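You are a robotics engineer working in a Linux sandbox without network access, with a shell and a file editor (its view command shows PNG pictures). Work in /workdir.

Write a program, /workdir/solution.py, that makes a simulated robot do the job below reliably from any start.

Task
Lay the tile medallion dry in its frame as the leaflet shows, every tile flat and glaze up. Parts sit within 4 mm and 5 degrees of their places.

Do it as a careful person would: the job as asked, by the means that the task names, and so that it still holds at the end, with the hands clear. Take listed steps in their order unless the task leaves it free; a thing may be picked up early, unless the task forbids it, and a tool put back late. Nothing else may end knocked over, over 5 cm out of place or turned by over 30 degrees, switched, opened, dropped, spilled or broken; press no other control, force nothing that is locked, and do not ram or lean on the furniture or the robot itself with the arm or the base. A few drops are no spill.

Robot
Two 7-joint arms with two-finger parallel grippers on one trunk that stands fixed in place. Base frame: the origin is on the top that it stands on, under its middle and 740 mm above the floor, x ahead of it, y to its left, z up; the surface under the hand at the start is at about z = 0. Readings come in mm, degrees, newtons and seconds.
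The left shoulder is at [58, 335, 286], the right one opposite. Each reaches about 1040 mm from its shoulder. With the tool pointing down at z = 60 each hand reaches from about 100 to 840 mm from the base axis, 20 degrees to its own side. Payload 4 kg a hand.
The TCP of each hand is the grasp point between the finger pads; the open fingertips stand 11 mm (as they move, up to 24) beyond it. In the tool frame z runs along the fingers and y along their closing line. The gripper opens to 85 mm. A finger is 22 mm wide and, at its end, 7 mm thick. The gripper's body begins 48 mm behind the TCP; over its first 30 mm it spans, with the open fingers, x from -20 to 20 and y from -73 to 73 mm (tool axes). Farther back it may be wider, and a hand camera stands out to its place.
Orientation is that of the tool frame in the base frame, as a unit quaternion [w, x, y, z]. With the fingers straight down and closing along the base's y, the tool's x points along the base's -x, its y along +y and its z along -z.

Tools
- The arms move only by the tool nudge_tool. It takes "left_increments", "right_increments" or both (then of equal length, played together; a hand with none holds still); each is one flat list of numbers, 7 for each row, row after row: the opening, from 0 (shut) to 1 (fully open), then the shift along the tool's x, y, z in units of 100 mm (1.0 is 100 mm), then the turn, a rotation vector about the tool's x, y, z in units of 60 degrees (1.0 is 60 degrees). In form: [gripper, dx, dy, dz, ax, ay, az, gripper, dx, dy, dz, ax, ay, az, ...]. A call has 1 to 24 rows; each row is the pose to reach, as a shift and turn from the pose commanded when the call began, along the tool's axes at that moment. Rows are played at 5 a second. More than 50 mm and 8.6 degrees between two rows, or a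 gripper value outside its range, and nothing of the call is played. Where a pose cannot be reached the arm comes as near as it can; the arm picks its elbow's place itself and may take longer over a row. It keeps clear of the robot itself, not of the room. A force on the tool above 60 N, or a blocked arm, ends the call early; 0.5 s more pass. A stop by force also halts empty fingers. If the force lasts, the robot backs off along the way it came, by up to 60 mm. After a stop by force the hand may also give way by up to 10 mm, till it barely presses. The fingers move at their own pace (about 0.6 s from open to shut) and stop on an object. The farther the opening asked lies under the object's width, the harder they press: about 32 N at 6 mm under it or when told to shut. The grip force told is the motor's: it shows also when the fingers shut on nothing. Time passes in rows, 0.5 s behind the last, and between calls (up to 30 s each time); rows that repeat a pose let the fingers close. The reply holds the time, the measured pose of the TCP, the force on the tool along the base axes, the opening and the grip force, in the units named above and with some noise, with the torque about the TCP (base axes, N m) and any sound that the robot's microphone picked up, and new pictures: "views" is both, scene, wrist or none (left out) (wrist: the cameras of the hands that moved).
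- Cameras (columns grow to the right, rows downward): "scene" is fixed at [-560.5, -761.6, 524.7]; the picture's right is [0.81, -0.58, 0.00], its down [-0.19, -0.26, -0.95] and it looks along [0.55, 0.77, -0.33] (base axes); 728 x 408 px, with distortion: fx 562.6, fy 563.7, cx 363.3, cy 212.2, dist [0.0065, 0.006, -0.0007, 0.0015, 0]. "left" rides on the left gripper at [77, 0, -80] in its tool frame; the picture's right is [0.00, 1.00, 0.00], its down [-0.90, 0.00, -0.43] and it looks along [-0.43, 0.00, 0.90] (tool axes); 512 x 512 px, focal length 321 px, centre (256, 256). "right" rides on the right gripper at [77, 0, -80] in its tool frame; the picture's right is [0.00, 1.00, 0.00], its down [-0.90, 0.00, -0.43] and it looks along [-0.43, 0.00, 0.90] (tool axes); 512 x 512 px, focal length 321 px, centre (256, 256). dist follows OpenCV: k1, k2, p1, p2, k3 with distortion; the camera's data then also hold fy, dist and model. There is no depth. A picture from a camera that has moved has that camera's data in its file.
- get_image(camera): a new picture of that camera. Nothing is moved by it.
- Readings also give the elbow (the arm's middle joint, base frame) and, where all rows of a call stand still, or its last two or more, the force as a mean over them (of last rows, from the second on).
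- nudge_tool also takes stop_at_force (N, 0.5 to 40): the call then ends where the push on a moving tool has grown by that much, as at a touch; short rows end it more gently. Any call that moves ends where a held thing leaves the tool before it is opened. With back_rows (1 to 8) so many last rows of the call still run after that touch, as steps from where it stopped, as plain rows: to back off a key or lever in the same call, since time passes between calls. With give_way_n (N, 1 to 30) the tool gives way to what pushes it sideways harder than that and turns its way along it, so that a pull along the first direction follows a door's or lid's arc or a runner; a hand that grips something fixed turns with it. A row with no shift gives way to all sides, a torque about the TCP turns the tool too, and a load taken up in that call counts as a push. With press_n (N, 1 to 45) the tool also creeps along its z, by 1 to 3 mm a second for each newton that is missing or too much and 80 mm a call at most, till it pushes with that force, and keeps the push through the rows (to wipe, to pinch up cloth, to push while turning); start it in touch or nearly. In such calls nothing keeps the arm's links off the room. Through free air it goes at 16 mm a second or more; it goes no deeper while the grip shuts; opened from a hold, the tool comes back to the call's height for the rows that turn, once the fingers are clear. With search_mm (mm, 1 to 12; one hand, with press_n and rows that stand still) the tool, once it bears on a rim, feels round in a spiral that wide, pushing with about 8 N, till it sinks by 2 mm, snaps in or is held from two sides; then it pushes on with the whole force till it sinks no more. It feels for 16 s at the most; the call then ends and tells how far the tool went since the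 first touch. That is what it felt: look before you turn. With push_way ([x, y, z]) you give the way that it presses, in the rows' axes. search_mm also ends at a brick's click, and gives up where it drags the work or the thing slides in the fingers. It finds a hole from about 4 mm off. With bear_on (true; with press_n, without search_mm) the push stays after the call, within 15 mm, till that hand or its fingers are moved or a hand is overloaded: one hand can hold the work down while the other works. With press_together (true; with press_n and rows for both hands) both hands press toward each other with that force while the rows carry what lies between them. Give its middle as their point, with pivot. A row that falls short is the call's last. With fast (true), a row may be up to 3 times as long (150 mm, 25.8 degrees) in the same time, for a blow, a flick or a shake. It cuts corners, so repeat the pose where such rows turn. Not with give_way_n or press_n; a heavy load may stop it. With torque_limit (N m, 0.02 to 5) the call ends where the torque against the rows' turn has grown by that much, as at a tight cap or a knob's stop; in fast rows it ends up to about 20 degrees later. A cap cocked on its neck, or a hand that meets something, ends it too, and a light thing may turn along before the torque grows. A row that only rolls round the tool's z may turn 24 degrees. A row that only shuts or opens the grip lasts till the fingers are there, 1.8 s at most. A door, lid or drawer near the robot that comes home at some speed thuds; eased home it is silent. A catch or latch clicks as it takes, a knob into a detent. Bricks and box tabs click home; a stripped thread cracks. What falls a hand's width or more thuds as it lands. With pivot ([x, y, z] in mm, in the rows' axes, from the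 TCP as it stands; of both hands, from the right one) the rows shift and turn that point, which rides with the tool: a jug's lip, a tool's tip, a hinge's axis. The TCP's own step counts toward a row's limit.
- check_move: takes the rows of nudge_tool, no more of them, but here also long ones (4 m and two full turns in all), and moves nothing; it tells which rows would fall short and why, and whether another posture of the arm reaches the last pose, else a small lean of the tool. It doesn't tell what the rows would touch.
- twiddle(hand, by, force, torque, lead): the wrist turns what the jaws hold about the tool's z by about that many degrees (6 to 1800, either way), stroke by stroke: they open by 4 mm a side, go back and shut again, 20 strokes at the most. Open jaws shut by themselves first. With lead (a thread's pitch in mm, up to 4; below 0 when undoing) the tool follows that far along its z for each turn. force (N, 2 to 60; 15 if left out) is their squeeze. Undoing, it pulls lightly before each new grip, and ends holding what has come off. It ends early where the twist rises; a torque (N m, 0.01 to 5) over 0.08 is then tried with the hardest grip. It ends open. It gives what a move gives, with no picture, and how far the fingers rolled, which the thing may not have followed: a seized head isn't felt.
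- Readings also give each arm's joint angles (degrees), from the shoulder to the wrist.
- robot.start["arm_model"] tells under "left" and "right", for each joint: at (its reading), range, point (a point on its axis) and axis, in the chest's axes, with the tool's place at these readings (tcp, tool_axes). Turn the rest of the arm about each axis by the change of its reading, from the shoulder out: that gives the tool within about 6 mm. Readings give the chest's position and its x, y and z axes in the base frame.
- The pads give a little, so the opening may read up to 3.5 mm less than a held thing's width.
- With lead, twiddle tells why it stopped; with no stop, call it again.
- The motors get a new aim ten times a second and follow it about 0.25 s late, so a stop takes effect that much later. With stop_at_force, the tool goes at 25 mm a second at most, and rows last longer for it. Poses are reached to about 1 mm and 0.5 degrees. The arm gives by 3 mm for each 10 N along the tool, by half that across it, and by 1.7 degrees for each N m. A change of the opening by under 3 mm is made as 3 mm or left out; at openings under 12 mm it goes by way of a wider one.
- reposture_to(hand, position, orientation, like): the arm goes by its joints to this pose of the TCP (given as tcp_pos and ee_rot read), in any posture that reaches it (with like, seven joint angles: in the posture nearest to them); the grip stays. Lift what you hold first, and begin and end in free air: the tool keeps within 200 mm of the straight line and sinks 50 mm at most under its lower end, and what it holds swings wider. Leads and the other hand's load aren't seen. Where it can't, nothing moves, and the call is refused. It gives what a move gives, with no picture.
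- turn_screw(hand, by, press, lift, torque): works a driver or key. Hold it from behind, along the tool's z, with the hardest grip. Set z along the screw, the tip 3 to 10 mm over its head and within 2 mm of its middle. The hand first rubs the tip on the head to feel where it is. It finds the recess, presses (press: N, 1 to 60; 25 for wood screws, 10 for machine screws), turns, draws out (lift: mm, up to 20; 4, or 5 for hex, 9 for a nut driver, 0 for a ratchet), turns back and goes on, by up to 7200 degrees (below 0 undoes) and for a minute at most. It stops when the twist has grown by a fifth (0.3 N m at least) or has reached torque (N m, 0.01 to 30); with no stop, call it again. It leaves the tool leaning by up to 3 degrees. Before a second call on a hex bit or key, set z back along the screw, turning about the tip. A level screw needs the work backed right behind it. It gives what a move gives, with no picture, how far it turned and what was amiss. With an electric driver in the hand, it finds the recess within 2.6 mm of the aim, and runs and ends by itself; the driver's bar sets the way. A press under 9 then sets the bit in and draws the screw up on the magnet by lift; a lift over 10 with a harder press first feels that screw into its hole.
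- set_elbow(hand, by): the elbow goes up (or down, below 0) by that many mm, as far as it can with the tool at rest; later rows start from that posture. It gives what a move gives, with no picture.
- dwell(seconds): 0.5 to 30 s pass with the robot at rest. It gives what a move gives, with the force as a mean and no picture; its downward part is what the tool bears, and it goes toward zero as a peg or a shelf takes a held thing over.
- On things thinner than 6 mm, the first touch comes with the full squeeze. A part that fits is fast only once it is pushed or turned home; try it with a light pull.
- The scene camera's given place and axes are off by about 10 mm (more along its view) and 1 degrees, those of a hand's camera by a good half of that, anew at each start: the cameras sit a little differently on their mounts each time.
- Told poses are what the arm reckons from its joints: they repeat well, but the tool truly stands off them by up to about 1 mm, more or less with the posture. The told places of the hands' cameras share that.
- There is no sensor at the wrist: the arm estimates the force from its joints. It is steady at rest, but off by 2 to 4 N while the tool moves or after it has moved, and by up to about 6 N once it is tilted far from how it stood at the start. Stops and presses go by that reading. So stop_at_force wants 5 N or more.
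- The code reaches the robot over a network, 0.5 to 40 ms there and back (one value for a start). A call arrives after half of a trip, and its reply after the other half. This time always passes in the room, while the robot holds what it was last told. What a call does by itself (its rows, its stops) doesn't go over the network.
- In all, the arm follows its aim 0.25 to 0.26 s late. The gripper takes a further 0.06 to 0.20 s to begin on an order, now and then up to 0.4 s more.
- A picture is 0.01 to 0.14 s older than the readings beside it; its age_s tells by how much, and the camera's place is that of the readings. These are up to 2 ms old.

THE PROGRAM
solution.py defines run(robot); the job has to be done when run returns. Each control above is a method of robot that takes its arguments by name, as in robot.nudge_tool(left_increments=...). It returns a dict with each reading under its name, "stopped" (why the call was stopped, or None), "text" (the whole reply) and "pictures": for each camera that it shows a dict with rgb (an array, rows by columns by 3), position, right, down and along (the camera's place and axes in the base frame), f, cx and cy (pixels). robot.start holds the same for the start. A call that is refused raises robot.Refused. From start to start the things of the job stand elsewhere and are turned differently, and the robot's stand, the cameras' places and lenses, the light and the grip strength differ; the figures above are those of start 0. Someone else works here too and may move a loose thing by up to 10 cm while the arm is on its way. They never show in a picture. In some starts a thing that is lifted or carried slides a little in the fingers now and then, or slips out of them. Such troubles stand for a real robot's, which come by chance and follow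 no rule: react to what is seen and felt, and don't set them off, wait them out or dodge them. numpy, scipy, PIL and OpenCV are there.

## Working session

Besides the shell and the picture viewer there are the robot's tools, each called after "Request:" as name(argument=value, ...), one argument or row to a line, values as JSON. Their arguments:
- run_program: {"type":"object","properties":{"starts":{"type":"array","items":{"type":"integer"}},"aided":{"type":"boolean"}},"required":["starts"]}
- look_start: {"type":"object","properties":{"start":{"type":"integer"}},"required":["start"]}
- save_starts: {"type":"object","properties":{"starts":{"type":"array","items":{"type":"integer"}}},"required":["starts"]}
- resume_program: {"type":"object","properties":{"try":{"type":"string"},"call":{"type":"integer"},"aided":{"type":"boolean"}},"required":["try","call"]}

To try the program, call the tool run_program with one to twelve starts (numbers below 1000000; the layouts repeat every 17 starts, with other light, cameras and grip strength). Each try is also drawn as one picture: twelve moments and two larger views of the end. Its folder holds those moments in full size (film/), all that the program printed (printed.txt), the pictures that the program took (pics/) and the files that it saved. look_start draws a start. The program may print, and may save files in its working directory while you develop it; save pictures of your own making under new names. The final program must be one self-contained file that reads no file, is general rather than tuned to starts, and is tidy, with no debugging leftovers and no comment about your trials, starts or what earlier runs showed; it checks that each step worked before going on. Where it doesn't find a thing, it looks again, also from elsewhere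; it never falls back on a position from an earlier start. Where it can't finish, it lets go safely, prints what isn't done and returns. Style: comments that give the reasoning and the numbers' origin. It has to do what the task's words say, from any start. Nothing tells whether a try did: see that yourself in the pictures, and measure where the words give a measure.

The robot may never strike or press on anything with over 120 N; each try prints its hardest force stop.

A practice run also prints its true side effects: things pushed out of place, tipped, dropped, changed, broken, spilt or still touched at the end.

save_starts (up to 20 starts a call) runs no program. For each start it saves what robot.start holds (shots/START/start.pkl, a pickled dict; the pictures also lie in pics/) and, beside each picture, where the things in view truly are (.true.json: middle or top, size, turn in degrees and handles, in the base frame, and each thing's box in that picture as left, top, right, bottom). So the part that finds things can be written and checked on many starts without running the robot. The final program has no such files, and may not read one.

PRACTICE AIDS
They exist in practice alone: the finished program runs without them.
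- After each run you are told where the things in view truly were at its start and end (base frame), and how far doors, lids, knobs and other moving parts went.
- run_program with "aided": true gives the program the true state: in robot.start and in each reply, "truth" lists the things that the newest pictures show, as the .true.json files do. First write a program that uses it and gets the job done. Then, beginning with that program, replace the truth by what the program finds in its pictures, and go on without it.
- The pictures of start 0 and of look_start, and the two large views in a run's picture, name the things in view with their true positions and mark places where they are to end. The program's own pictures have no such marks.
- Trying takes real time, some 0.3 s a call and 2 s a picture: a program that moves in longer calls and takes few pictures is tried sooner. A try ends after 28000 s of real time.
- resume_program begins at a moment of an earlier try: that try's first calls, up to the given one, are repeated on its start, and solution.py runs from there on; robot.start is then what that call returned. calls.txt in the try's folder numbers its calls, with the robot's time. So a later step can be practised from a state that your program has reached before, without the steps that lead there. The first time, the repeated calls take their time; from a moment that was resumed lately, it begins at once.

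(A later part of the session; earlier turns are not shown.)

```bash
        return Pose([*pose.p[:2], z], turned(pose.yaw, -math.degrees(math.atan(along)), math.degrees(math.atan(across))))

    def slides(self, tile, goal):
        """Whether a tile can be slid straight to goal without having to climb onto anything."""
        start = tile.pose.flattened(0)
        goal = Pose.level(*goal.p[:2], 0, start.yaw + wrap(goal.yaw - start.yaw, tile.period))
        heights = [self.resting(tile, start.toward(goal, share), -2.0).p[2] for share in np.linspace(0, 1, 9)]
        return np.diff(heights).max() < 0.3

    # ----- looking for tiles

    def search(self, view, kind, grid):
        points = grid.points(0)
        allowed = self.body.table.holds(points)
        if self.body.leaflet is not None:  # its drawings look like tiles
            sheet = self.body.leaflet.varied([0, 0, 0, 0, -LEAFLET_LEAN, 0]).inverse()
            eye, local = sheet(view.pose.p), sheet(points + UP * 10)
            crossing = eye + (local - eye) * (eye[0] / (eye[0] - local[..., :1] + 1e-9))
            allowed &= ~((eye[0] * local[..., 0] < 0) & (np.abs(crossing[..., 1]) < LEAFLET_WIDTH / 2)
                         & (crossing[..., 2] < LEAFLET_HEIGHT / math.cos(math.radians(LEAFLET_LEAN))))
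        laid = [np.vstack([tile.pose(tile.footprint(2, 200) + UP * z) for z in (0, tile.size.height)])
                for tile in self.laid.values() if tile.kind == kind]
        # A tile on the frame lies on its floor, on its rails or on other tiles: 12 to 22 mm up.
        ground = np.where(plan_distance(points, self.frame, 2 * OUTER, 2 * OUTER) < 0, 18.0, 0.0)
        return find_tiles(view, kind, grid, ground, allowed, laid)

    @staticmethod
    def clash(tile, others):
        """Whether a tile is only another sighting of one of the others."""
        points = tile.pose(tile.footprint(-2, 6))
        return any(np.mean(other.distance(points) < (12 if other.kind == tile.kind else 0)) > 0.4 for other in others)

    def take_stock(self, views):
        """List the loose tiles anew, from pictures of the whole table."""
        grid = work_area(2.0)
        found = [tile for view in views for kind in SIZES for tile in self.search(view, kind, grid)]
        self.loose = []
        for tile in sorted(found, key=lambda tile: -tile.score):
            wanted = sum(slot.kind == tile.kind and slot not in self.laid for slot in SLOTS)
            if (sum(other.kind == tile.kind for other in self.loose) < wanted and not self.clash(tile, self.loose)
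                    and not (tile.score < 0.8 and self.clash(tile, self.mirages))):
                self.loose.append(tile)

    def measure(self, view, tile, pose):
        """Fit a tile's edges from a rough pose, on whatever is there. Returns it so, and the fit's quality."""
        def fitted(toppled, margin):
            guess = Tile(tile.kind, pose, toppled=toppled)
            for reach in (7.0, 3.0):
                guess.pose = guess.pose.flattened(0) if margin is None else self.resting(guess, guess.pose, margin, tile)
                fit = fit_tile(view, guess, LYING, reach)
                guess.pose = fit.pose
            # Seen from aside, a pencil tile is about as wide standing as lying: a change needs good grounds.
            return guess, quality(fit) - 0.12 * (toppled != tile.toppled)

        # Whether it rests on an edge that it barely reaches cannot be told from above, so try both.
        margins = (-2.0, 0.5) if self.on_frame(tile.at(pose)) else (None, -2.0)
        ways = (False, True) if tile.kind == "pencil" else (False,)
        return max(itertools.starmap(fitted, itertools.product(ways, margins)), key=lambda result: result[1])

    def find_again(self, view, tile):
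        """Bring a loose tile's pose up to date from a close picture; tells whether it shows there."""
        # It may have been moved by 100 mm, and half a pencil tile reaches 82 mm farther.
        grid = Grid(tile.pose.p[:2] - 210, tile.pose.p[:2] + 210, 1.5)
        others = [other for other in self.loose if other is not tile and other.kind == tile.kind]
        found = [seen for seen in self.search(view, tile.kind, grid) if not self.clash(seen, others)]
        if not found:
            return False
        seen = max(found, key=lambda seen: seen.score - np.linalg.norm(seen.pose.p - tile.pose.p) / 400)
        measured, fitness = self.measure(view, tile, seen.pose)
        tile.vague, tile.score = fitness < 0.65, 1.0
        if tile.vague:
            tile.pose = self.resting(tile, seen.pose, -2.0)
        else:
            tile.pose, tile.toppled = measured.pose, measured.toppled
        return True

    # ----- measuring against the frame

    def frame_shift(self, view, load=None):
        """What carries the frame's pose to where one picture shows it, or None if it does not.

        An arm stands off its readings by up to 1 mm, which changes with its posture.
        """
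        hidden = [self.proud_part(tile) for tile in self.laid.values()]
        if load is not None:
            hidden.append(view.tool(load.corners()))
        fit = fit_outline(view, "wood", self.frame, FRAME_OUTLINE, (1.2, 1.2, 0.3, 0.15, 0.15, 0.6), 3.5, hidden)
        return fit.pose * self.frame.inverse() if mean_support(fit) > 0.35 else None

    @staticmethod
    def proud_part(tile):
        """The corners of what shows of a laid tile over the rails."""
        return np.maximum(tile.corners(), [-math.inf, -math.inf, RIM])

    def check_laid(self, view, slots):
        """Measure laid tiles against the frame; returns the slots whose tiles the picture did not show."""
        shift = self.frame_shift(view)
        if shift is None:
            return list(slots)
        unseen = []
        for slot in slots:
            tile = self.laid[slot]
            taller = [shift(self.proud_part(other)) for other in self.laid.values() if other.size.height > tile.size.height]
            fit = fit_tile(view, tile.moved(shift), LYING, 4.0, taller)
            shows = quality(fit) > 0.6
            if slot.kind == "pencil":
                # It was felt into its slot, and brown against brown measures no better than that.
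                stayed = fit_tile(view, tile.moved(shift), (0.3, 0.3, 0.1, 0.1, 0.1, 0.2), 2.0)
                if mean_support(stayed) > max(0.35, quality(fit) - 0.4):
                    fit, shows = stayed, True
            if shows:
                tile.pose = (shift.inverse() * fit.pose).flattened(FLOOR)
            else:
                unseen.append(slot)
        return unseen


E
cat > src/40_plan.py <<'E'
# ---------------------------------------------------------------------------------------------
# Choosing a tile, a hand and a grip
# ---------------------------------------------------------------------------------------------

class Grip:
    """A way to take a tile by its long sides, as tool poses in the tile's axes.

    along is the place on its length and foot the height of the fingertips' lowest corner over its
    underside. pitch leans the hand along the tile, which gains reach. skew turns the jaws off the
    tile's direction, so that it swings into line as they shut. They come down wider by slack.
    """

    def __init__(self, size, along, foot, pitch=0.0, skew=0.0, slack=14.0, cost=0.0):
        sine, cosine = math.sin(math.radians(pitch)), math.cos(math.radians(pitch))
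        # A steeply leaning pad touches the tile round its lowest corner only.
        lead = -11 * cosine * np.sign(pitch) * ramp(abs(pitch), 10, 35)
        tips = Pose.tool([lead, 0, foot + 11 * abs(sine)], 0, pitch)
        tool = tips.varied([0, 0, -tip_reach(size.width), 0, 0, 0])
        self.taking, self.holding = Pose.level(along, 0, 0, skew) * tool, Pose.level(along, 0, 0, 0) * tool
        span = (size.width + (14 + 1.2 * size.height) * abs(math.sin(math.radians(skew)))) / math.cos(math.radians(skew))
        self.opening = min(span + slack, FULL_OPENING)
        self.skew = skew
        self.cost = cost + (skew / 20) ** 2


def laying_grips(size):
    """Grips that can go into the frame, where the fingers must stay over the wall tiles' tops.

    A wall tile is held by its upper 5 mm, and a pencil tile by the 9 mm that will stand out. Both
    ends of that show in the hand's camera if it is held 8 mm off its middle.
    """
    foot, middle, spare = (11.0, 8.0, 50.0) if size == SIZES["pencil"] else (5.0, 0.0, size.length / 2 - 18)
    return [Grip(size, middle + share * spare, foot, pitch, cost=(share * spare / 40) ** 2 + (pitch / 9) ** 2)
            for share, pitch in itertools.product((0, 0.3, -0.3, 0.6, -0.6, 1, -1), (0, 5, -5, 10, -10))]


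def fetching_grips(tile):
    """Deep grips, for bringing a tile out from where it is hard to get at, and shallow ones for tight spots."""
    size = tile.size
    # A toppled pencil tile is to be handed over, so most of it should stand out, away from the camera.
    best = -32.0 if tile.toppled else 0.0
    places = np.linspace(-1, 1, 5) * (size.length / 2 - 18)
    grips = [Grip(size, along, 2.0, pitch, skew, cost=((along - best) / 40) ** 2 + (pitch / 35) ** 2)
             for along, pitch, skew in itertools.product(places, (0, 12, -12, 24, -24, 35, 45, 54),
                                                         (0, 12, -12, 24, -24, 34, -34))]
    grips += [Grip(size, along, foot, slack=slack, cost=((along - best) / 40) ** 2 + 0.5 + 3 / slack)
              for along, foot, slack in itertools.product(places, (2.0, 0.55 * size.height), (14.0, 5.0))]
    if tile.vague:  # wide jaws forgive a wrong place
        for grip in grips:
            grip.cost += 2
        grips += [Grip(size, along, 2.0, slack=26.0, cost=(along / 40) ** 2) for along in places]
    return grips


# Take tile, which lies at pose, and put it at goal: in the frame if final, else on the table.
Plan = namedtuple("Plan", "cost arm tile pose grip goal final")
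# The tool poses of the two hands as one takes a toppled pencil tile over, and the taker's grip.
Meeting = namedtuple("Meeting", "giving taking holding")

# What it costs to put a tile down on the way, in the units of Arm.strain.
RELAY_COST = 3.0
# How far a hand stands back before and after a handover.
STANDOFF = (0.0, 0.0, -70.0, 0.0, 0.0, 0.0)


class Planner:
    def __init__(self, body, bench):
        self.body, self.bench = body, bench
        self.arms = list(body.arms.values())
        self.failed = []  # arms and tool poses at which something went wrong

    def reach_costs(self, arm, tools, load=None):
        above = [tool.shifted(UP * PASSING_HEIGHT) for tool in tools]
        costs = arm.strain(tools, load=load) + 0.3 * arm.strain(above, load=load)
        for other, failed in self.failed:
            if other is arm:
                costs += [3.0 * (np.linalg.norm(tool.p - failed.p) < 25 and angle_between(tool, failed) < 15) for tool in tools]
        return costs

    def pick_costs(self, arm, tile, grips, pose=None):
        """For each grip the cost of taking a tile with it, and the tile's pose that it goes with."""
        poses = [(pose or tile.pose).spun(turn) for turn in range(0, 360, tile.period)]
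        costs = np.array([self.reach_costs(arm, [pose * grip.taking for grip in grips]) for pose in poses])
        for i, j in zip(*np.nonzero(np.isfinite(costs))):
            tool, grip = poses[i] * grips[j].taking, grips[j]
            points = tool(np.vstack([finger_points(grip.opening), finger_points(tile.size.width)]))
            if grip.skew:
                points = np.vstack([points, (tool * grip.holding.inverse())(tile.footprint(0, 12) + UP * 5)])
            room = min(self.bench.gap(points, but=tile).min(), self.body.clearance(points).min())
            costs[i, j] += grip.cost + 1.5 * ramp(room, 6, 0.5) if room > 0.5 and points[:, 2].min() > 0.5 else math.inf
        return costs.min(0) + 5 * max(0.0, 0.9 - tile.score), [poses[i] for i in costs.argmin(0)]

    def laying_costs(self, arm, slot, grips):
        poses = [self.bench.place(slot).spun(turn) for turn in (0, 180)]
        costs = np.array([self.reach_costs(arm, [pose * grip.holding for grip in grips]) for pose in poses])
        return costs.min(0), [poses[i] for i in costs.argmin(0)]

    def free_places(self, tile):
        """Level poses at which a tile would lie on the table with room for the fingers round it."""
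        spots = work_area(30.0).points(0).reshape(-1, 3)
        spots = spots[self.body.table.holds(spots) & (self.bench.gap(spots + UP * 5, but=tile) > 30)]
        poses = [Pose.level(x, y, 0, yaw) for x, y, _ in spots for yaw in range(0, 180, 30)]
        if not poses:
            return []
        points = place_all(poses, tile.footprint(0, 25) + UP * 5)
        free = ((self.bench.gap(points, but=tile).min(1) > 28) & (self.body.clearance(points).min(1) > 50)
                & self.body.table.holds(place_all(poses, tile.footprint(50, 300))).all(1))
        return [pose.spun(turn) for pose in itertools.compress(poses, free) for turn in (0, 180)]

    def place_to_spare(self, arm):
        """The nearest free place to which an arm can bring the tile that it holds."""
        held = arm.load.moved(arm.aim)
        places = self.free_places(held)
        tools = [place * arm.load.pose.inverse() for place in places]
        costs = (self.reach_costs(arm, tools) if places else np.zeros(0)) + [
            np.linalg.norm(place.p - held.pose.p) / 200 + angle_between(place, held.pose) / 90 for place in places]
        for i in np.argsort(costs)[:20]:
            if np.isfinite(costs[i]) and arm.route(arm.aim, tools[i].shifted(UP * PASSING_HEIGHT), arm.load):
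                return places[i]
        raise Trouble("there is no free place within reach")

    def direct_plans(self, slot, tiles):
        grips = laying_grips(SIZES[slot.kind])
        for arm in self.arms:
            laying, goals = self.laying_costs(arm, slot, grips)
            for tile in tiles:
                if tile.kind == slot.kind and not tile.toppled and not tile.vague:
                    picking, poses = self.pick_costs(arm, tile, grips)
                    for cost, pose, grip, goal in zip(picking + laying, poses, grips, goals):
                        yield Plan(cost + np.linalg.norm(goal.p - pose.p) / 1500, arm, tile, pose, grip, goal, True)

    def relay_plans(self, tile):
        """Plans to put a tile down where one of the hands can take it on into the frame."""
        places = self.free_places(tile)
        if not places:
            return
        slot = next(slot for slot in SLOTS if slot.kind == tile.kind and slot not in self.bench.laid)
        laying = laying_grips(SIZES[tile.kind])
        onward = np.full(len(places) // 2, math.inf)
        for arm in self.arms:
            best = np.min(self.laying_costs(arm, slot, laying)[0] + [grip.cost for grip in laying])
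            costs = self.reach_costs(arm, [place * laying[0].holding for place in places])
            onward = np.minimum(onward, best + 2 * costs.reshape(-1, 2).min(1))
        onward = np.repeat(onward, 2) + [np.linalg.norm(place.p - tile.pose.p) / 600 for place in places]
        grips = fetching_grips(tile)
        for arm in self.arms:
            picking, poses = self.pick_costs(arm, tile, grips)
            for i in np.argsort(picking)[:3]:
                if np.isfinite(picking[i]):
                    turns = np.array([abs(wrap(place.yaw - poses[i].yaw)) / 400 for place in places])
                    costs = onward + turns + self.reach_costs(arm, [place * grips[i].holding for place in places])
                    for j in np.argsort(costs)[:8]:
                        yield Plan(RELAY_COST + picking[i] + costs[j], arm, tile, poses[i], grips[i], places[j], False)

    @staticmethod
    def carrying_route(plan):
        start = (plan.pose * plan.grip.taking).shifted(UP * max(PASSING_HEIGHT - plan.pose.p[2], 15))
        goal = plan.goal.at_height(PASSING_HEIGHT) * plan.grip.holding
        return plan.arm.route(start, goal, plan.tile.at(plan.grip.holding.inverse()))

    def first_passable(self, plans):
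        plans = sorted((plan for plan in plans if np.isfinite(plan.cost)), key=lambda plan: plan.cost)
        return next(filter(self.carrying_route, plans[:40]), None)

    def plan(self, slot, tiles):
        """The cheapest way to bring one of the tiles into a slot or nearer to it, or None."""
        best = self.first_passable(self.direct_plans(slot, tiles))
        if best is None or best.cost > RELAY_COST:
            relays = [plan for tile in tiles for plan in self.relay_plans(tile)]
            best = self.first_passable(relays + ([best] if best else []))
        return best

    def approved_plan(self, slot, tile):
        """The cheapest plan for a tile to which the robot's own check has no objection, or None."""
        for _ in range(8):
            plan = self.plan(slot, [tile])
            if plan is None:
                break
            arm, carrying = plan.arm, self.carrying_route(plan)
            self.body.other(arm).park()
            if arm.elbow_astray() or not arm.route(arm.aim, carrying[0]):
                arm.park()
            taking = (arm.route(arm.aim, carrying[0]) or carrying[:1])[::-15][::-1] + [plan.pose * plan.grip.taking]
            leaving = taking + carrying[::12] + [plan.goal * plan.grip.holding]
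            objected = next(filter(arm.falls_short, (taking, leaving)), None)
            if objected is None:
                return plan
            self.failed.append((arm, objected[-1]))
        return None

    def way_out(self, tile):
        """The nearest place to which a tile can be slid so that the fingers have room beside it, or None."""
        grips = laying_grips(tile.size)
        for distance, direction in itertools.product((15, 30, 50), range(0, 360, 30)):
            goal = self.bench.resting(tile, tile.pose.shifted(turned(direction) @ [distance, 0, 0]), -2.0)
            if (self.bench.slides(tile, goal) and self.body.table.holds(goal(tile.footprint(0, 300))).all()
                    and self.body.clearance(goal(tile.footprint(0, 25))).min() > 0
                    and any(self.pick_costs(arm, tile, grips, goal)[0].min() < 5 for arm in self.arms)):
                return goal
        return None

    def meeting(self, giver):
        """Where the other hand can take a toppled pencil tile by its flanks, or None.

        The tile's y must point to its glazed top. The hands stand at right angles to each other,
        each leaning about 45 degrees to its own side.
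        """
        taker, size, held = self.body.other(giver), SIZES["pencil"], giver.load.pose.inverse()
        upright = Pose([0, -size.height / 2, size.width / 2], turned(0, 0, -90))
        # 80 mm between the two hands' fingers leave 40 mm between their knuckles.
        along = np.clip(held.p[0] - math.copysign(80, held.p[0]), -62, 62)
        ahead = 180 if giver.outward > 0 else 0
        poses = [Pose([x, y, z], turned(ahead + yaw, 0, lean)) for x, y, z, yaw, lean in itertools.product(
            range(200, 700, 60), range(-240, 241, 60), (85, 140, 210), (0, 20, -20, 40, -40, 60, -60), (45, 35, 55))]
        P = np.array([pose.p for pose in poses])
        costs = self.reach_costs(giver, [pose * held for pose in poses], giver.load)
        # Should the tile slip, it had best not fall far, nor onto anything.
        costs += P[:, 2] / 70 + 0.7 * (self.bench.gap(P * [1, 1, 0]) < 40) + 9 * ~self.body.table.holds(P)
        choices = []
        for turn in (0, 180):
            holding = Pose.level(along, 0, 0, turn) * Grip(size, 0, 6.0).holding
            apart = np.linalg.norm(held(HAND_BALLS[:, :3])[:, None] - (upright * holding)(HAND_BALLS[:, :3]), axis=-1)
            apart = np.min(apart - HAND_BALLS[:, 3] - HAND_BALLS[:, 3:])
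            tools = [pose * upright * holding for pose in poses]
            total = costs + self.reach_costs(taker, tools) + 2 * ramp(apart, 35, 5)
            choices += [(total[i], Meeting(poses[i] * held, tools[i], holding)) for i in np.argsort(total)[:15]]
        for cost, meeting in sorted(choices, key=lambda choice: choice[0]):
            if (np.isfinite(cost) and giver.route(giver.aim, meeting.giving.varied(STANDOFF), giver.load)
                    and taker.route(taker.rest, meeting.taking.varied(STANDOFF))):
                return meeting
        return None


E
python3 - <<'E'
s=open('/workdir/src/50_job.py').read()
s=s.replace('''ATTEMPTS = 10
''','''DRAGS = 3
# Nine tiles take nine to fifteen steps if all goes well; the rest is for slips and second tries.
STEPS, SETBACKS = 90, 12
''')
s=s.replace('''        self.bench = self.planner = None
''','''        self.bench = self.planner = None
        self.begun = set()  # the slots whose turn has come
        self.drags = dict.fromkeys(SLOTS, 0)
        self.shaken = False  # whether laid tiles may have been pushed since they were measured
''')
s=s.replace('''        self.bench.take_stock(views + close, SIZES)
        if len(self.bench.loose) < len(SLOTS):  # one that is not on the list might be knocked
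            self.bench.take_stock(views + close + self.look_over(OTHER_OVERLOOKS), SIZES)
''','''        self.bench.take_stock(views + close)
        if len(self.bench.loose) < len(SLOTS):  # one that is not on the list might be knocked
            self.bench.take_stock(views + close + self.look_over(OTHER_OVERLOOKS))

    def survey_again(self):
        """Find the leaflet and the loose tiles afresh, when things are not as they were last seen."""
        views = self.look_over(OVERLOOKS + OTHER_OVERLOOKS)
        self.body.leaflet = find_leaflet(Table(views), self.bench.frame) or self.body.leaflet
        self.bench.take_stock(views + [self.view_frame(0)])
''')
a=s.index('    def look_at(self'); b=s.index('    def let_go(self')
s=s[:a]+'''    def look_at(self, point, distance, yaw, pitch=0.0, arm=None):
        """A picture of a point: with the given arm if it can, else with the one that is better placed."""
        for arm in sorted(self.arms, key=lambda other: (other is not arm, other.awkwardness(point))):
            pose = arm.viewpoint(point, distance, yaw(arm), pitch)
            if pose is not None:
                arm.asked_opening = FULL_OPENING
                arm.travel(pose)
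                if arm.opening < FULL_OPENING - 2:
                    arm.set_fingers(FULL_OPENING)
                return arm.look()
        raise Trouble(f"no hand can look at {point[:2].round()}")

    def view_frame(self, turn):
        middle = self.bench.frame.p + UP * RIM
        return self.look_at(middle, 230, lambda arm: arm.heading(middle) + 180 + turn)

    def inspect(self, tile, plan):
        """Look closely at a loose tile, along it and as the plan would take it; it may have been moved."""
        def yaw(arm):
            wished = (plan.pose * plan.grip.taking).tool_angles[0] if plan else arm.heading(tile.pose.p) + 180
            return wished + wrap(tile.pose.yaw - wished, tile.period) + turn

        seen = False
        for distance, turn in ((200, 0), (330, 0), (200, 0), (240, 80)):
            pitch = plan.grip.taking.tool_angles[1] if plan else 0.0
            view = self.look_at(tile.pose.p + UP * 10, distance, yaw, pitch, plan and plan.arm)
            if self.bench.find_again(view, tile):
                seen = True
                if not tile.vague and distance < 300:
                    break
        if not seen:
            self.bench.loose.remove(tile)
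            self.bench.mirages.append(tile)
            raise Trouble(f"no {tile.kind} tile shows near {tile.pose.p[:2].round()}")
        tile.fallen &= tile.vague or tile.pose.p[2] > 1

    # ----- taking up and putting down

    def pick(self, plan):
        arm, tile, grip = plan.arm, plan.tile, plan.grip

        def over(tool):
            return tool.shifted(UP * (tile.corners()[:, 2].max() + 12 - tip_height(tool, grip.opening)))

        arm.asked_opening = grip.opening
        arm.travel(over(plan.pose * grip.taking))
        arm.set_fingers(grip.opening)
        tile.pose = plan.pose
        measured, fitness = self.bench.measure(arm.look(), tile, tile.pose)
        if fitness > 0.55:
            changed = measured.toppled != tile.toppled or angle_between(measured.pose, tile.pose) > 8
            tile.pose, tile.toppled = measured.pose, measured.toppled
            if changed:
                raise Trouble(f"from close by, the {tile.kind} tile lies otherwise than it seemed to")
        elif not tile.vague:
            raise Trouble(f"the {tile.kind} tile is no longer where it was seen")
        tool = tile.pose * grip.taking
        if arm.falls_short([over(tool), tool]):
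            raise Trouble(f"the {arm.hand} arm cannot get down to the {tile.kind} tile")
        arm.trim(over(tool))

        # The grip is only a few millimetres deep, so feel for the surface that the tile lies on.
        deepest = tool.shifted(UP * (tile.pose.p[2] - tip_height(tool, grip.opening)))
        if tile.pose.tilt < 1 and self.bench.gap(deepest(finger_points(grip.opening)) + UP * 3, but=tile).min() > 2:
            if arm.feel(deepest.shifted(-UP * 3)):
                error = tip_height(arm.pose, arm.opening) - tile.pose.p[2]
                if error > 3:
                    raise Trouble(f"the fingers met something {error:.0f} mm too high")
                tool = tool.shifted(UP * error)
        elif arm.feel(tool) and arm.pose.p[2] > tool.p[2] + 1.5:
            if arm.pose.p[2] > tool.p[2] + tile.size.height / 2 or not tile.vague:
                raise Trouble(f"the fingers met something beside the {tile.kind} tile")
            tool = arm.aim.shifted(UP * 1.5)
        arm.trim(tool)

        # 6 mm under its width gives the full squeeze. Openings under 12 mm go by way of a wider one.
        arm.set_fingers(0 if tile.kind == "pencil" else tile.size.width - 8)
        if tile.vague and tile.kind == "pencil":
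            tile.toppled = arm.opening > 16
        width = tile.size.width
        if not width - 3 < arm.opening < (grip.opening - 3 if grip.skew or tile.vague else width + 2.5):
            raise Trouble(f"the fingers shut to {arm.opening:.0f} mm on the {tile.kind} tile")
        landed = arm.pose.inverse()(tool.p) * [1, 0, 1]
        arm.load = tile.at(grip.holding.inverse().shifted(landed))
        self.bench.loose.remove(tile)
        arm.rise(15)
        arm.clear_up()

    def measure_load(self, arm, view):
        """See how the tile sits in the fingers: it can slide along the pads and swing between them."""
        load = arm.load
        if not arm.holds_load():
            raise Trouble(f"the {load.kind} tile has slipped out")
        # The pads centre it. A wall tile's crisp edges also show what the camera is still off by.
        aside, spin = (0.05, 0.05) if load.kind == "pencil" else (0.6, 0.6)
        fit = fit_tile(view, load.moved(view.tool), (3, aside, 0.3, 0.05, 0.3, spin), 4.0)
        if quality(fit) < 0.75 or fit.support[0::2][fit.seen[0::2] >= 4].min(initial=1) < 0.5:
            tips = Pose([0, 0, tip_reach(arm.opening)], np.eye(3))
            starts = [view.tool * tips.varied([along, 0, down, 0, swing, 0]) * tips.inverse()
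                      for swing in (0, 5, -5, 12, -12, 20, -20) for along in (0, 7, -7) for down in (0, 3)]
            fits = [fit_tile(view, load.moved(start), (4, aside, 1.5, 0.05, 4, spin), 4.0) for start in starts]
            if load.kind == "pencil":
                # Its soft edges fit many poses a little. Only a clear fit with both ends in view is
                # believed; a swing that goes unseen is evened out when it is felt down.
                fits = [fit for fit in fits if quality(fit) > 0.85 and fit.seen.min() >= 4]
            fit = max([fit] + fits, key=lambda fit: round(quality(fit), 1))
        if quality(fit) > 0.45:
            load.pose = view.tool.inverse() * fit.pose
        elif load.kind != "pencil":
            raise Trouble(f"the {load.kind} tile does not show in the fingers as it should")

'''+s[b:]
a=s.index('    def put_down(self'); b=s.index('    def steer(self')
s=s[:a]+'''    def put_down(self, arm, goal):
        tool = goal * arm.load.pose.inverse()
        try:
            arm.travel(tool.shifted(UP * PASSING_HEIGHT))
            # A tile that has slid in the fingers hangs lower, and one end of it lower still.
            if arm.feel(tool.shifted(-UP * 6)) and arm.holds_load() and arm.pose.p[2] > tool.p[2] + 9:
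                raise Trouble("something lies where the tile was to be put down")
        except Trouble:
            self.planner.failed.append((arm, tool))
            raise
        if not arm.holds_load():
            raise Trouble(f"the {arm.load.kind} tile has slipped out")
        tile = self.let_go(arm)
        tile.pose = tile.pose.flattened(0)
        self.bench.loose.append(tile)

    def stand_up(self, giver, spare):
        """Hand a toppled pencil tile over to the other hand, which sets it down glaze up.

        One hand alone would have to lie on the table for that. If the hands cannot meet with
        this grip, the tile is put down at spare, to be taken anew.
        """
        taker = self.body.other(giver)
        giver.travel(spare.at_height(PASSING_HEIGHT) * giver.load.pose.inverse())
        view = giver.look()
        self.measure_load(giver, view)
        if glaze_side(view, giver.load.moved(view.tool)) < 0:
            giver.load.pose = giver.load.pose.spun(180)
        meeting = self.planner.meeting(giver)
        if meeting is None:
            self.planner.failed.append((giver, spare * giver.load.pose.inverse()))
            self.put_down(giver, self.planner.place_to_spare(giver))
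            return
        planned = giver.load.pose
        try:
            giver.travel(meeting.giving.varied(STANDOFF))
            taker.asked_opening = 45.0
            taker.travel(meeting.taking.varied(STANDOFF), alone=False)
            taker.set_fingers(45.0)
            giver.move(meeting.giving, stride=15.0)
            self.measure_load(giver, giver.look())
            giver.trim(meeting.giving * planned * giver.load.pose.inverse())
            if taker.falls_short([meeting.taking]):
                raise Trouble("the hands cannot get near enough to each other")
            self.hand_over(giver, taker, meeting)
        except Trouble:
            self.planner.failed += [(giver, meeting.giving), (taker, meeting.taking)]
            raise
        self.put_down(taker, self.planner.place_to_spare(taker))

    @staticmethod
    def hand_over(giver, taker, meeting):
        try:
            if taker.feel(meeting.taking):
                raise Trouble("the taking hand met something")
            taker.set_fingers(0)
            if abs(taker.opening - SIZES["pencil"].width) > 2.5:
                raise Trouble(f"the taking hand shut to {taker.opening:.0f} mm on the pencil tile")
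            giver.load, taker.load = None, Tile("pencil", meeting.holding.inverse())
        finally:
            empty = giver if giver.load is None else taker
            empty.set_fingers(45.0)
            empty.move(empty.aim.varied(STANDOFF), stride=15.0)

'''+s[b:]
a=s.index('    def recover(self)'); b=s.index('    # ----- checking and setting right')
s=s[:a]+'''    def free_hand(self, arm, on_the_spot):
        """Put down what a hand still holds, at a free place or on the spot, and lift the fingers clear."""
        if arm.load is not None and arm.holds_load():
            if on_the_spot:
                arm.feel(arm.aim.shifted(-UP * (arm.aim(arm.load.corners())[:, 2].min() + 4)))
            else:
                arm.clear_up()
                self.put_down(arm, self.planner.place_to_spare(arm))
        if arm.load is not None:
            tile, arm.load = arm.load.moved(arm.pose), None
            tile.pose, tile.fallen = self.bench.resting(tile, tile.pose, -2.0), True
            self.bench.loose.append(tile)
            arm.set_fingers(max(arm.opening, tile.size.width) + 7)
        elif arm.asked_opening < max(arm.opening - 3, 5):  # shut on something that it was not meant to hold
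            arm.set_fingers(min(max(arm.opening + 10, 30), FULL_OPENING))
        # A pencil tile that has fallen across a laid one stands 52 mm high.
        arm.clear_up(60.0)

    def recover(self):
        """After trouble: leave both hands empty and clear."""
        for arm in sorted(self.arms, key=lambda arm: arm.load is not None):
            for attempt in range(5):
                try:
                    self.free_hand(arm, on_the_spot=attempt >= 3)
                    break
                except Trouble as trouble:
                    print(f"While freeing the {arm.hand} hand: {trouble}.")

'''+s[b:]
a=s.index('    def review(self')
s=s[:a]+'''    def review(self, slots):
        """Measure laid tiles from above; those that do not show in their places count as loose."""
        for turn in (0, 70, -70):
            if slots:
                slots = self.bench.check_laid(self.view_frame(turn), slots)
        for slot in slots:
            print(f"The {slot.name} does not show flat in its place.")
            self.bench.loose.append(self.bench.laid.pop(slot))

    def drag(self, tile, goal):
        """Slide a tile toward goal under two fingertips, where they have no room to grip it."""
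        choices = []
        for arm, turn in itertools.product(self.arms, (0, 90, 180, 270)):
            # Fingertips far apart along the tile steer its turn best.
            opening = min((tile.size.length if turn % 180 else tile.size.width) - 25, 60) if tile.kind != "pencil" or turn % 180 else 0
            tool = tile.pose.flattened(tile.pose.p[2]).spun(turn) * Pose(UP * (tile.size.height + tip_reach(opening)), FINGERS_DOWN)
            cost = self.planner.reach_costs(arm, [tool, tool.shifted((goal.p - tile.pose.p) * [1, 1, 0])]).sum()
            choices.append((cost - opening / 30, arm, tool, opening))
        cost, arm, tool, opening = min(choices, key=lambda choice: choice[0])
        if math.isinf(cost):
            raise Trouble(f"no hand can press on the {tile.kind} tile")
        arm.asked_opening = opening
        arm.travel(tool.shifted(UP * 30))
        arm.set_fingers(opening)
        if not arm.feel(tool.shifted(-UP * 5)):
            raise Trouble(f"no {tile.kind} tile is felt under the fingers")
        # 2.5 mm of the arm's give make 8 N. The arm and the pads yield 1 mm before the tile follows.
        arm.follow([arm.aim.shifted(-UP * 2.5)])
        way = (goal.p - tile.pose.p) * [1, 1, 0]
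        turn = wrap(goal.yaw - tile.pose.yaw, tile.period)
        arm.follow([arm.aim.shifted(way * (1 + 1 / max(np.linalg.norm(way), 1))).spun(-turn)], 3.0)
        arm.rise(45)
        arm.set_fingers(FULL_OPENING)
        tile.pose = Pose(goal.p, turned(tile.pose.yaw + turn - goal.yaw) @ goal.R)
        return arm

    def set_right(self, slot):
        """Drag a laid wall tile onto its place; a pencil tile that is off is taken up again."""
        if slot.kind == "pencil" or self.drags[slot] >= DRAGS:
            self.bench.loose.append(self.bench.laid.pop(slot))
            self.drags[slot] = 0
            raise Trouble("it is off its place")
        self.drags[slot] += 1
        arm = self.drag(self.bench.laid[slot], self.bench.place(slot))
        self.shaken = True
        if self.bench.check_laid(arm.look(), [slot]):
            self.review([slot])

    def adopt(self, tile):
        """Count a wall tile as laid if it lies flat in the frame and can be slid to a place whose turn has come."""
        if tile.kind != "pencil" and not tile.vague and tile.pose.tilt < 1 and abs(tile.pose.p[2] - FLOOR) < 1:
            for slot in self.begun.difference(self.bench.laid):
                distance, turn = tile.offset(self.bench.place(slot))
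                if slot.kind == tile.kind and distance < 70 and turn < 20 and self.bench.slides(tile, self.bench.place(slot)):
                    self.bench.loose.remove(tile)
                    self.bench.laid[slot] = tile
                    return True
        return False

    # ----- one tile after the other

    def strays(self):
        """Loose tiles that have to be seen to before any other."""
        return [tile for tile in self.bench.loose if tile.fallen or self.bench.on_frame(tile)]

    def advance(self, slot):
        """Bring a tile into a slot, or one stage nearer to it."""
        bench, planner = self.bench, self.planner
        if not any(tile.kind == slot.kind for tile in bench.loose):
            self.survey_again()
        tiles = self.strays()[-1:] or [tile for tile in bench.loose if tile.kind == slot.kind]
        if not tiles:
            raise Trouble(f"no loose {slot.kind} tile is to be seen")
        plan = planner.plan(slot, tiles)
        tile = plan.tile if plan else tiles[0]
        self.inspect(tile, plan)
        self.shaken |= bench.on_frame(tile)
        if self.adopt(tile):
            return
        plan = planner.approved_plan(slot, tile)
        if plan is None:
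            goal = planner.way_out(tile)
            if goal is None:
                raise Trouble(f"no hand can get at the {tile.kind} tile")
            self.drag(tile, goal)
            return
        try:
            self.pick(plan)
        except Trouble:
            planner.failed.append((plan.arm, plan.pose * plan.grip.taking))
            raise
        if plan.final:
            self.carry_in(plan, slot)
        elif tile.toppled and not tile.vague:
            self.stand_up(plan.arm, plan.goal)
        else:
            self.put_down(plan.arm, plan.goal)

    def next_slot(self):
        """The first slot that is empty, or whose tile should be set right; None if there is none."""
        for slot in SLOTS:
            fussy = slot.kind != "pencil" and self.drags[slot] < DRAGS
            if slot not in self.bench.laid or self.off_place(slot, NEAT if fussy else TOLERABLE):
                return slot
        return None

    def step(self):
        """Do the next thing that is due; tells whether the job is done."""
        if self.shaken and not self.strays():
            self.review(list(self.bench.laid))
            self.shaken = False
        slot = self.next_slot()
        if slot is None:
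            return True
        self.begun.add(slot)
        if slot in self.bench.laid:
            self.set_right(slot)
        else:
            self.advance(slot)
        self.shaken |= self.next_slot() is None  # the whole medallion gets a last look
        return False

    def work(self):
        self.survey()
        setbacks, furthest, lost = 0, 0, False
        for _ in range(STEPS):
            try:
                if lost:
                    lost = False
                    self.survey_again()
                if self.step():
                    return
            except Trouble as trouble:
                print(f"Setback: {trouble}.")
                self.recover()
                setbacks += 1
                if setbacks >= SETBACKS:
                    break
                self.shaken = True
                lost = isinstance(trouble, Bump) or setbacks % 4 == 0
            if len(self.bench.laid) > furthest:
                setbacks, furthest = 0, len(self.bench.laid)
        raise Trouble("too many tries have not helped")

    def undone(self):
        return [slot for slot in SLOTS
                if self.bench is None or slot not in self.bench.laid or self.off_place(slot, TOLERABLE)]


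def run(robot):
    job = Job(robot)
    try:
        job.work()
    except Trouble as trouble:
        print(f"Giving up: {trouble}.")
    for arm in job.arms:
        try:
            arm.park()
        except Trouble as trouble:
            print(f"While clearing the hands: {trouble}.")
    if job.undone():
        print("Not done:", ", ".join(slot.name for slot in job.undone()))
    else:
        print("All nine tiles lie in their places.")
'''
open('/workdir/src/50_job.py','w').write(s)
s=open('/workdir/src/20_arm.py').read()
s=s.replace('''    def posture(self, poses):''','''    def awkwardness(self, p):
        """How far a point is from the middle of the arm's reach."""
        return abs(np.linalg.norm((p - self.shoulder)[:2]) - 480)

    def posture(self, poses):''')
open('/workdir/src/20_arm.py','w').write(s)

s=open('/workdir/src/dev.py').read()
s=s.replace("    log('PRINT',*a); builtins.print(*a)","    log('PRINT',*a)\n    if str(a[0]).startswith(('Giving','Not done','All')): builtins.print(*a)")
s=s.replace("def tp(t): return (t.kind,t.pose.p,t.pose.R)","def tp(t): return (t.kind,t.pose.p,t.pose.R,t.toppled)")
s=s.replace("before(Job,'lay',lambda j,s:log('=====',s.name))","""before(Job,'advance',lambda j,s:log('=====',s.name))
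before(Job,'survey_again',lambda j:log('SURVEY AGAIN'))
after(Job,'survey_again',lambda r,j:log('  stock',[(t.kind[0],t.pose.p[:2].round(),round(t.score,2)) for t in j.bench.loose]))
after(Bench,'find_again',lambda r,b,v,t:(not r or t.vague or t.toppled or t.pose.p[2]>1) and log('  find',r,'VAGUE'*t.vague,'TOPPLED'*t.toppled,pe(t.pose),true_near(t.kind,t.pose.p)))
after(Job,'adopt',lambda r,j,t:r and log('  ADOPT'))
after(Planner,'meeting',lambda r,p,g:log('  meeting',r and (r.giving.p,r.giving.tool_angles,r.taking.p,r.taking.tool_angles)))
after(Job,'put_down',lambda r,j,a,g:log('  put down',pe(j.bench.loose[-1].pose)[[0,1,3]]))""")
s=s.replace("maxcalls=1500, maxtime=1800","maxcalls=1800, maxtime=2400")
open('/workdir/src/dev.py','w').write(s)
s=open('/workdir/lib.py').read()
s=s.replace("Tile(d['load'][0],Pose(*d['load'][1:]))","mk(d['load'])").replace("Tile(t[0],Pose(*t[1:]))","mk(t)").replace("def get(d):","def mk(t): return Tile(t[0],Pose(*t[1:3]),toppled=len(t)>3 and t[3])\ndef get(d):")
open('/workdir/lib.py','w').write(s)
E
cat > src/drop.py <<'E'


# ----- practice only: let go of tiles on purpose on the way in, to exercise the recovery
import random
DROPS={'n':0}
_steer=Job.steer
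def steer(self,arm,goal):
    rng=DROPS.setdefault('rng',random.Random(int(abs(self.arms[0].camera.error[0])*1e4)))
    key=tuple(goal.p.round(-1)); far=np.linalg.norm((arm.aim(arm.load.pose.p)-goal.p)[:2])
    if far>20 and DROPS.get(key,0)<1 and rng.random()<0.75:
        DROPS[key]=DROPS.get(key,0)+1
        track=arm.route(arm.aim,goal.at_height(PASSING_HEIGHT)*arm.load.pose.inverse(),arm.load)
        d=rng.uniform(0,220)
        if track:
            k=next(i for i,p in enumerate(track) if np.linalg.norm(p.p-track[-1].p)<=d)
            step=max(np.linalg.norm(track[1].p-track[0].p)/25,angle_between(track[0],track[1])/6.5); n=max(1,int(1/step))
            k0=max(0,k-4*n); arm.move(*track[:k0+1],stride=25.0)
            poses=[track[min(k0+n*i,120)] for i in range(1,7)]
            rows=arm.rows(poses,arm.asked_opening); key=arm.hand+'_increments'
            for i in range(2,6): rows[key][7*i]=(arm.opening+12)/85
            self.body.call('nudge_tool',**rows); arm.aim=poses[-1]
            arm.set_fingers(arm.asked_opening)
            log('  DROPPED at',round(d)); raise Trouble('dropped for practice')
    return _steer(self,arm,goal)
Job.steer=steer
E
sh build.sh src/dev.py src/drop.py; python3 -c "import ast;ast.parse(open('solution.py').read())"; python3 -m pyflakes solution.py 2>&1 | head; sed -i 's/b.take_stock(A,SIZES)/b.take_stock(A)/; s/pl.plan(slot,tiles,list(body.arms.values()))/pl.plan(slot,tiles)/' t_plan.py; time python3 t_plan.py 2>&1 | cut -c1-250
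```

```text
cd /workdir; cat src/00_head.py src/10_vision.py src/20_arm.py src/30_bench.py src/40_plan.py src/50_job.py "$@" > solution.py; python3 -c "import ast;ast.parse(open('solution.py').read())"; python3 -m pyflakes solution.py 2>/dev/null | head; wc -l solution.py
2092 solution.py
python3.13: No module named pyflakes
17 n9 err12 min0.95 t8 | r0.9 r1.7(s302,-189 a-8 p-5 s0) r0.4 l4.5(Rg186,481 a-3 p-24 s0) r0.1 l1.9(c417,575 a-21 p-5 s0) r0.6 l1.8(p458,374 a-9 p-5 s0) l3.6(Rp88,-140 a0 p0 s0) r0.2 l2.1(p161,646 a-11 p-10 s0) t4
18 n9 err21 min0.95 t7 | r0.3 l0.5 l0.6 l2.0(g262,-272 a-33 p-5 s0) l0.8 l0.3 r0.3 r1.1 l4.2(Rp189,482 a-4 p-24 s0) l0.4 t2
19 n9 err15 min0.95 t7 | l1.0 r0.4 r1.3 r1.5(g204,393 a21 p5 s0) l1.4 r0.5 l1.4 r1.8(p348,-273 a-9 p-5 s0) l1.8(p192,595 a-9 p-5 s0) t1
20 n9 err8 min0.97 t7 | l0.9 r0.2 r1.6(c152,-14 a-2 p-5 s0) l3.1(g226,605 a-23 p-10 s0) l6.5(Rc150,403 a-34 p-24 s0) r0.1 l0.8 r1.3 r2.2(p311,-286 a-11 p-10 s0) l1.3 t3
21 n9 err7 min0.93 t7 | l0.9 l0.2 r1.2 r1.2 l12.6(Rc153,-306 a6 p45 s-24) l0.5 l0.1 r1.1 r2.1(p331,-440 a-11 p-10 s0) l2.4(p297,341 a-11 p-10 s0) t2
22 n9 err11 min0.83 t7 | l0.1 r1.6(s52,82 a-8 p-5 s0) l0.2 l0.1 r0.2 l0.5 l0.6 l1.1 r1.5 t1
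23 n9 err22 min0.96 t7 | r0.5 l0.2 l0.4 r1.4 l0.3 r0.2 l1.6(p330,403 a-9 p-5 s0) r3.4(p229,-458 a-26 p-10 s0) r3.8(Rp236,-397 a-4 p-24 s0) l0.1 t5
24 n9 err17 min0.76 t8 | l0.3 r0.1 r0.2 r2.6(g792,-24 a35 p10 s0) l0.7 r0.3 l0.7 l0.8 l8.6(Rp915,157 a9 p45 s24) l0.3 t2
25 n9 err8 min0.97 t7 | l0.4 l0.7 r0.4 l2.0(g293,475 a-13 p-10 s0) l0.6 r0.3 r0.7 r1.7(p336,-379 a-9 p-5 s0) l2.4(p299,368 a-11 p-10 s0) t1
26 n9 err11 min0.96 t8 | r0.8 r0.1 r1.0 r2.1(g213,422 a23 p10 s0) l1.9(c243,703 a-21 p-5 s0) r0.7 l1.6(p423,501 a-9 p-5 s0) r1.7(p316,-177 a6 p-5 s0) l4.9(Rp157,537 a-4 p-24 s12) r0.1 t2
27 n9 err21 min0.94 t8 | r0.2 r0.5 r0.6 l2.2(g293,-164 a-13 p-10 s0) l4.7(Rc199,426 a-19 p-24 s0) r0.4 r1.1 l2.0(p384,403 a-11 p-10 s0) l2.5(p276,529 a-11 p-10 s0) l1.3 t2
28 n9 err9 min0.97 t7 | r0.5 r0.4 r0.8 l2.4(g483,366 a-13 p-10 s0) l1.9(c327,-329 a-11 p-5 s0) l0.7 l1.5(p110,-130 a-9 p-5 s0) l2.8(p229,611 a-11 p-10 s0) r2.6(p290,425 a42 p10 s0) t1
29 n9 err8 min0.97 t7 | r1.4 l0.1 r0.2 l4.4(Rg794,265 a3 p24 s12) l0.1 l8.2(Rc945,194 a23 p45 s-12) l0.2 l0.1 l0.8 l1.4 r2.7(p777,31 a42 p10 s0) t3
real	2m6.378s
user	2m7.269s
sys	0m5.575s
```

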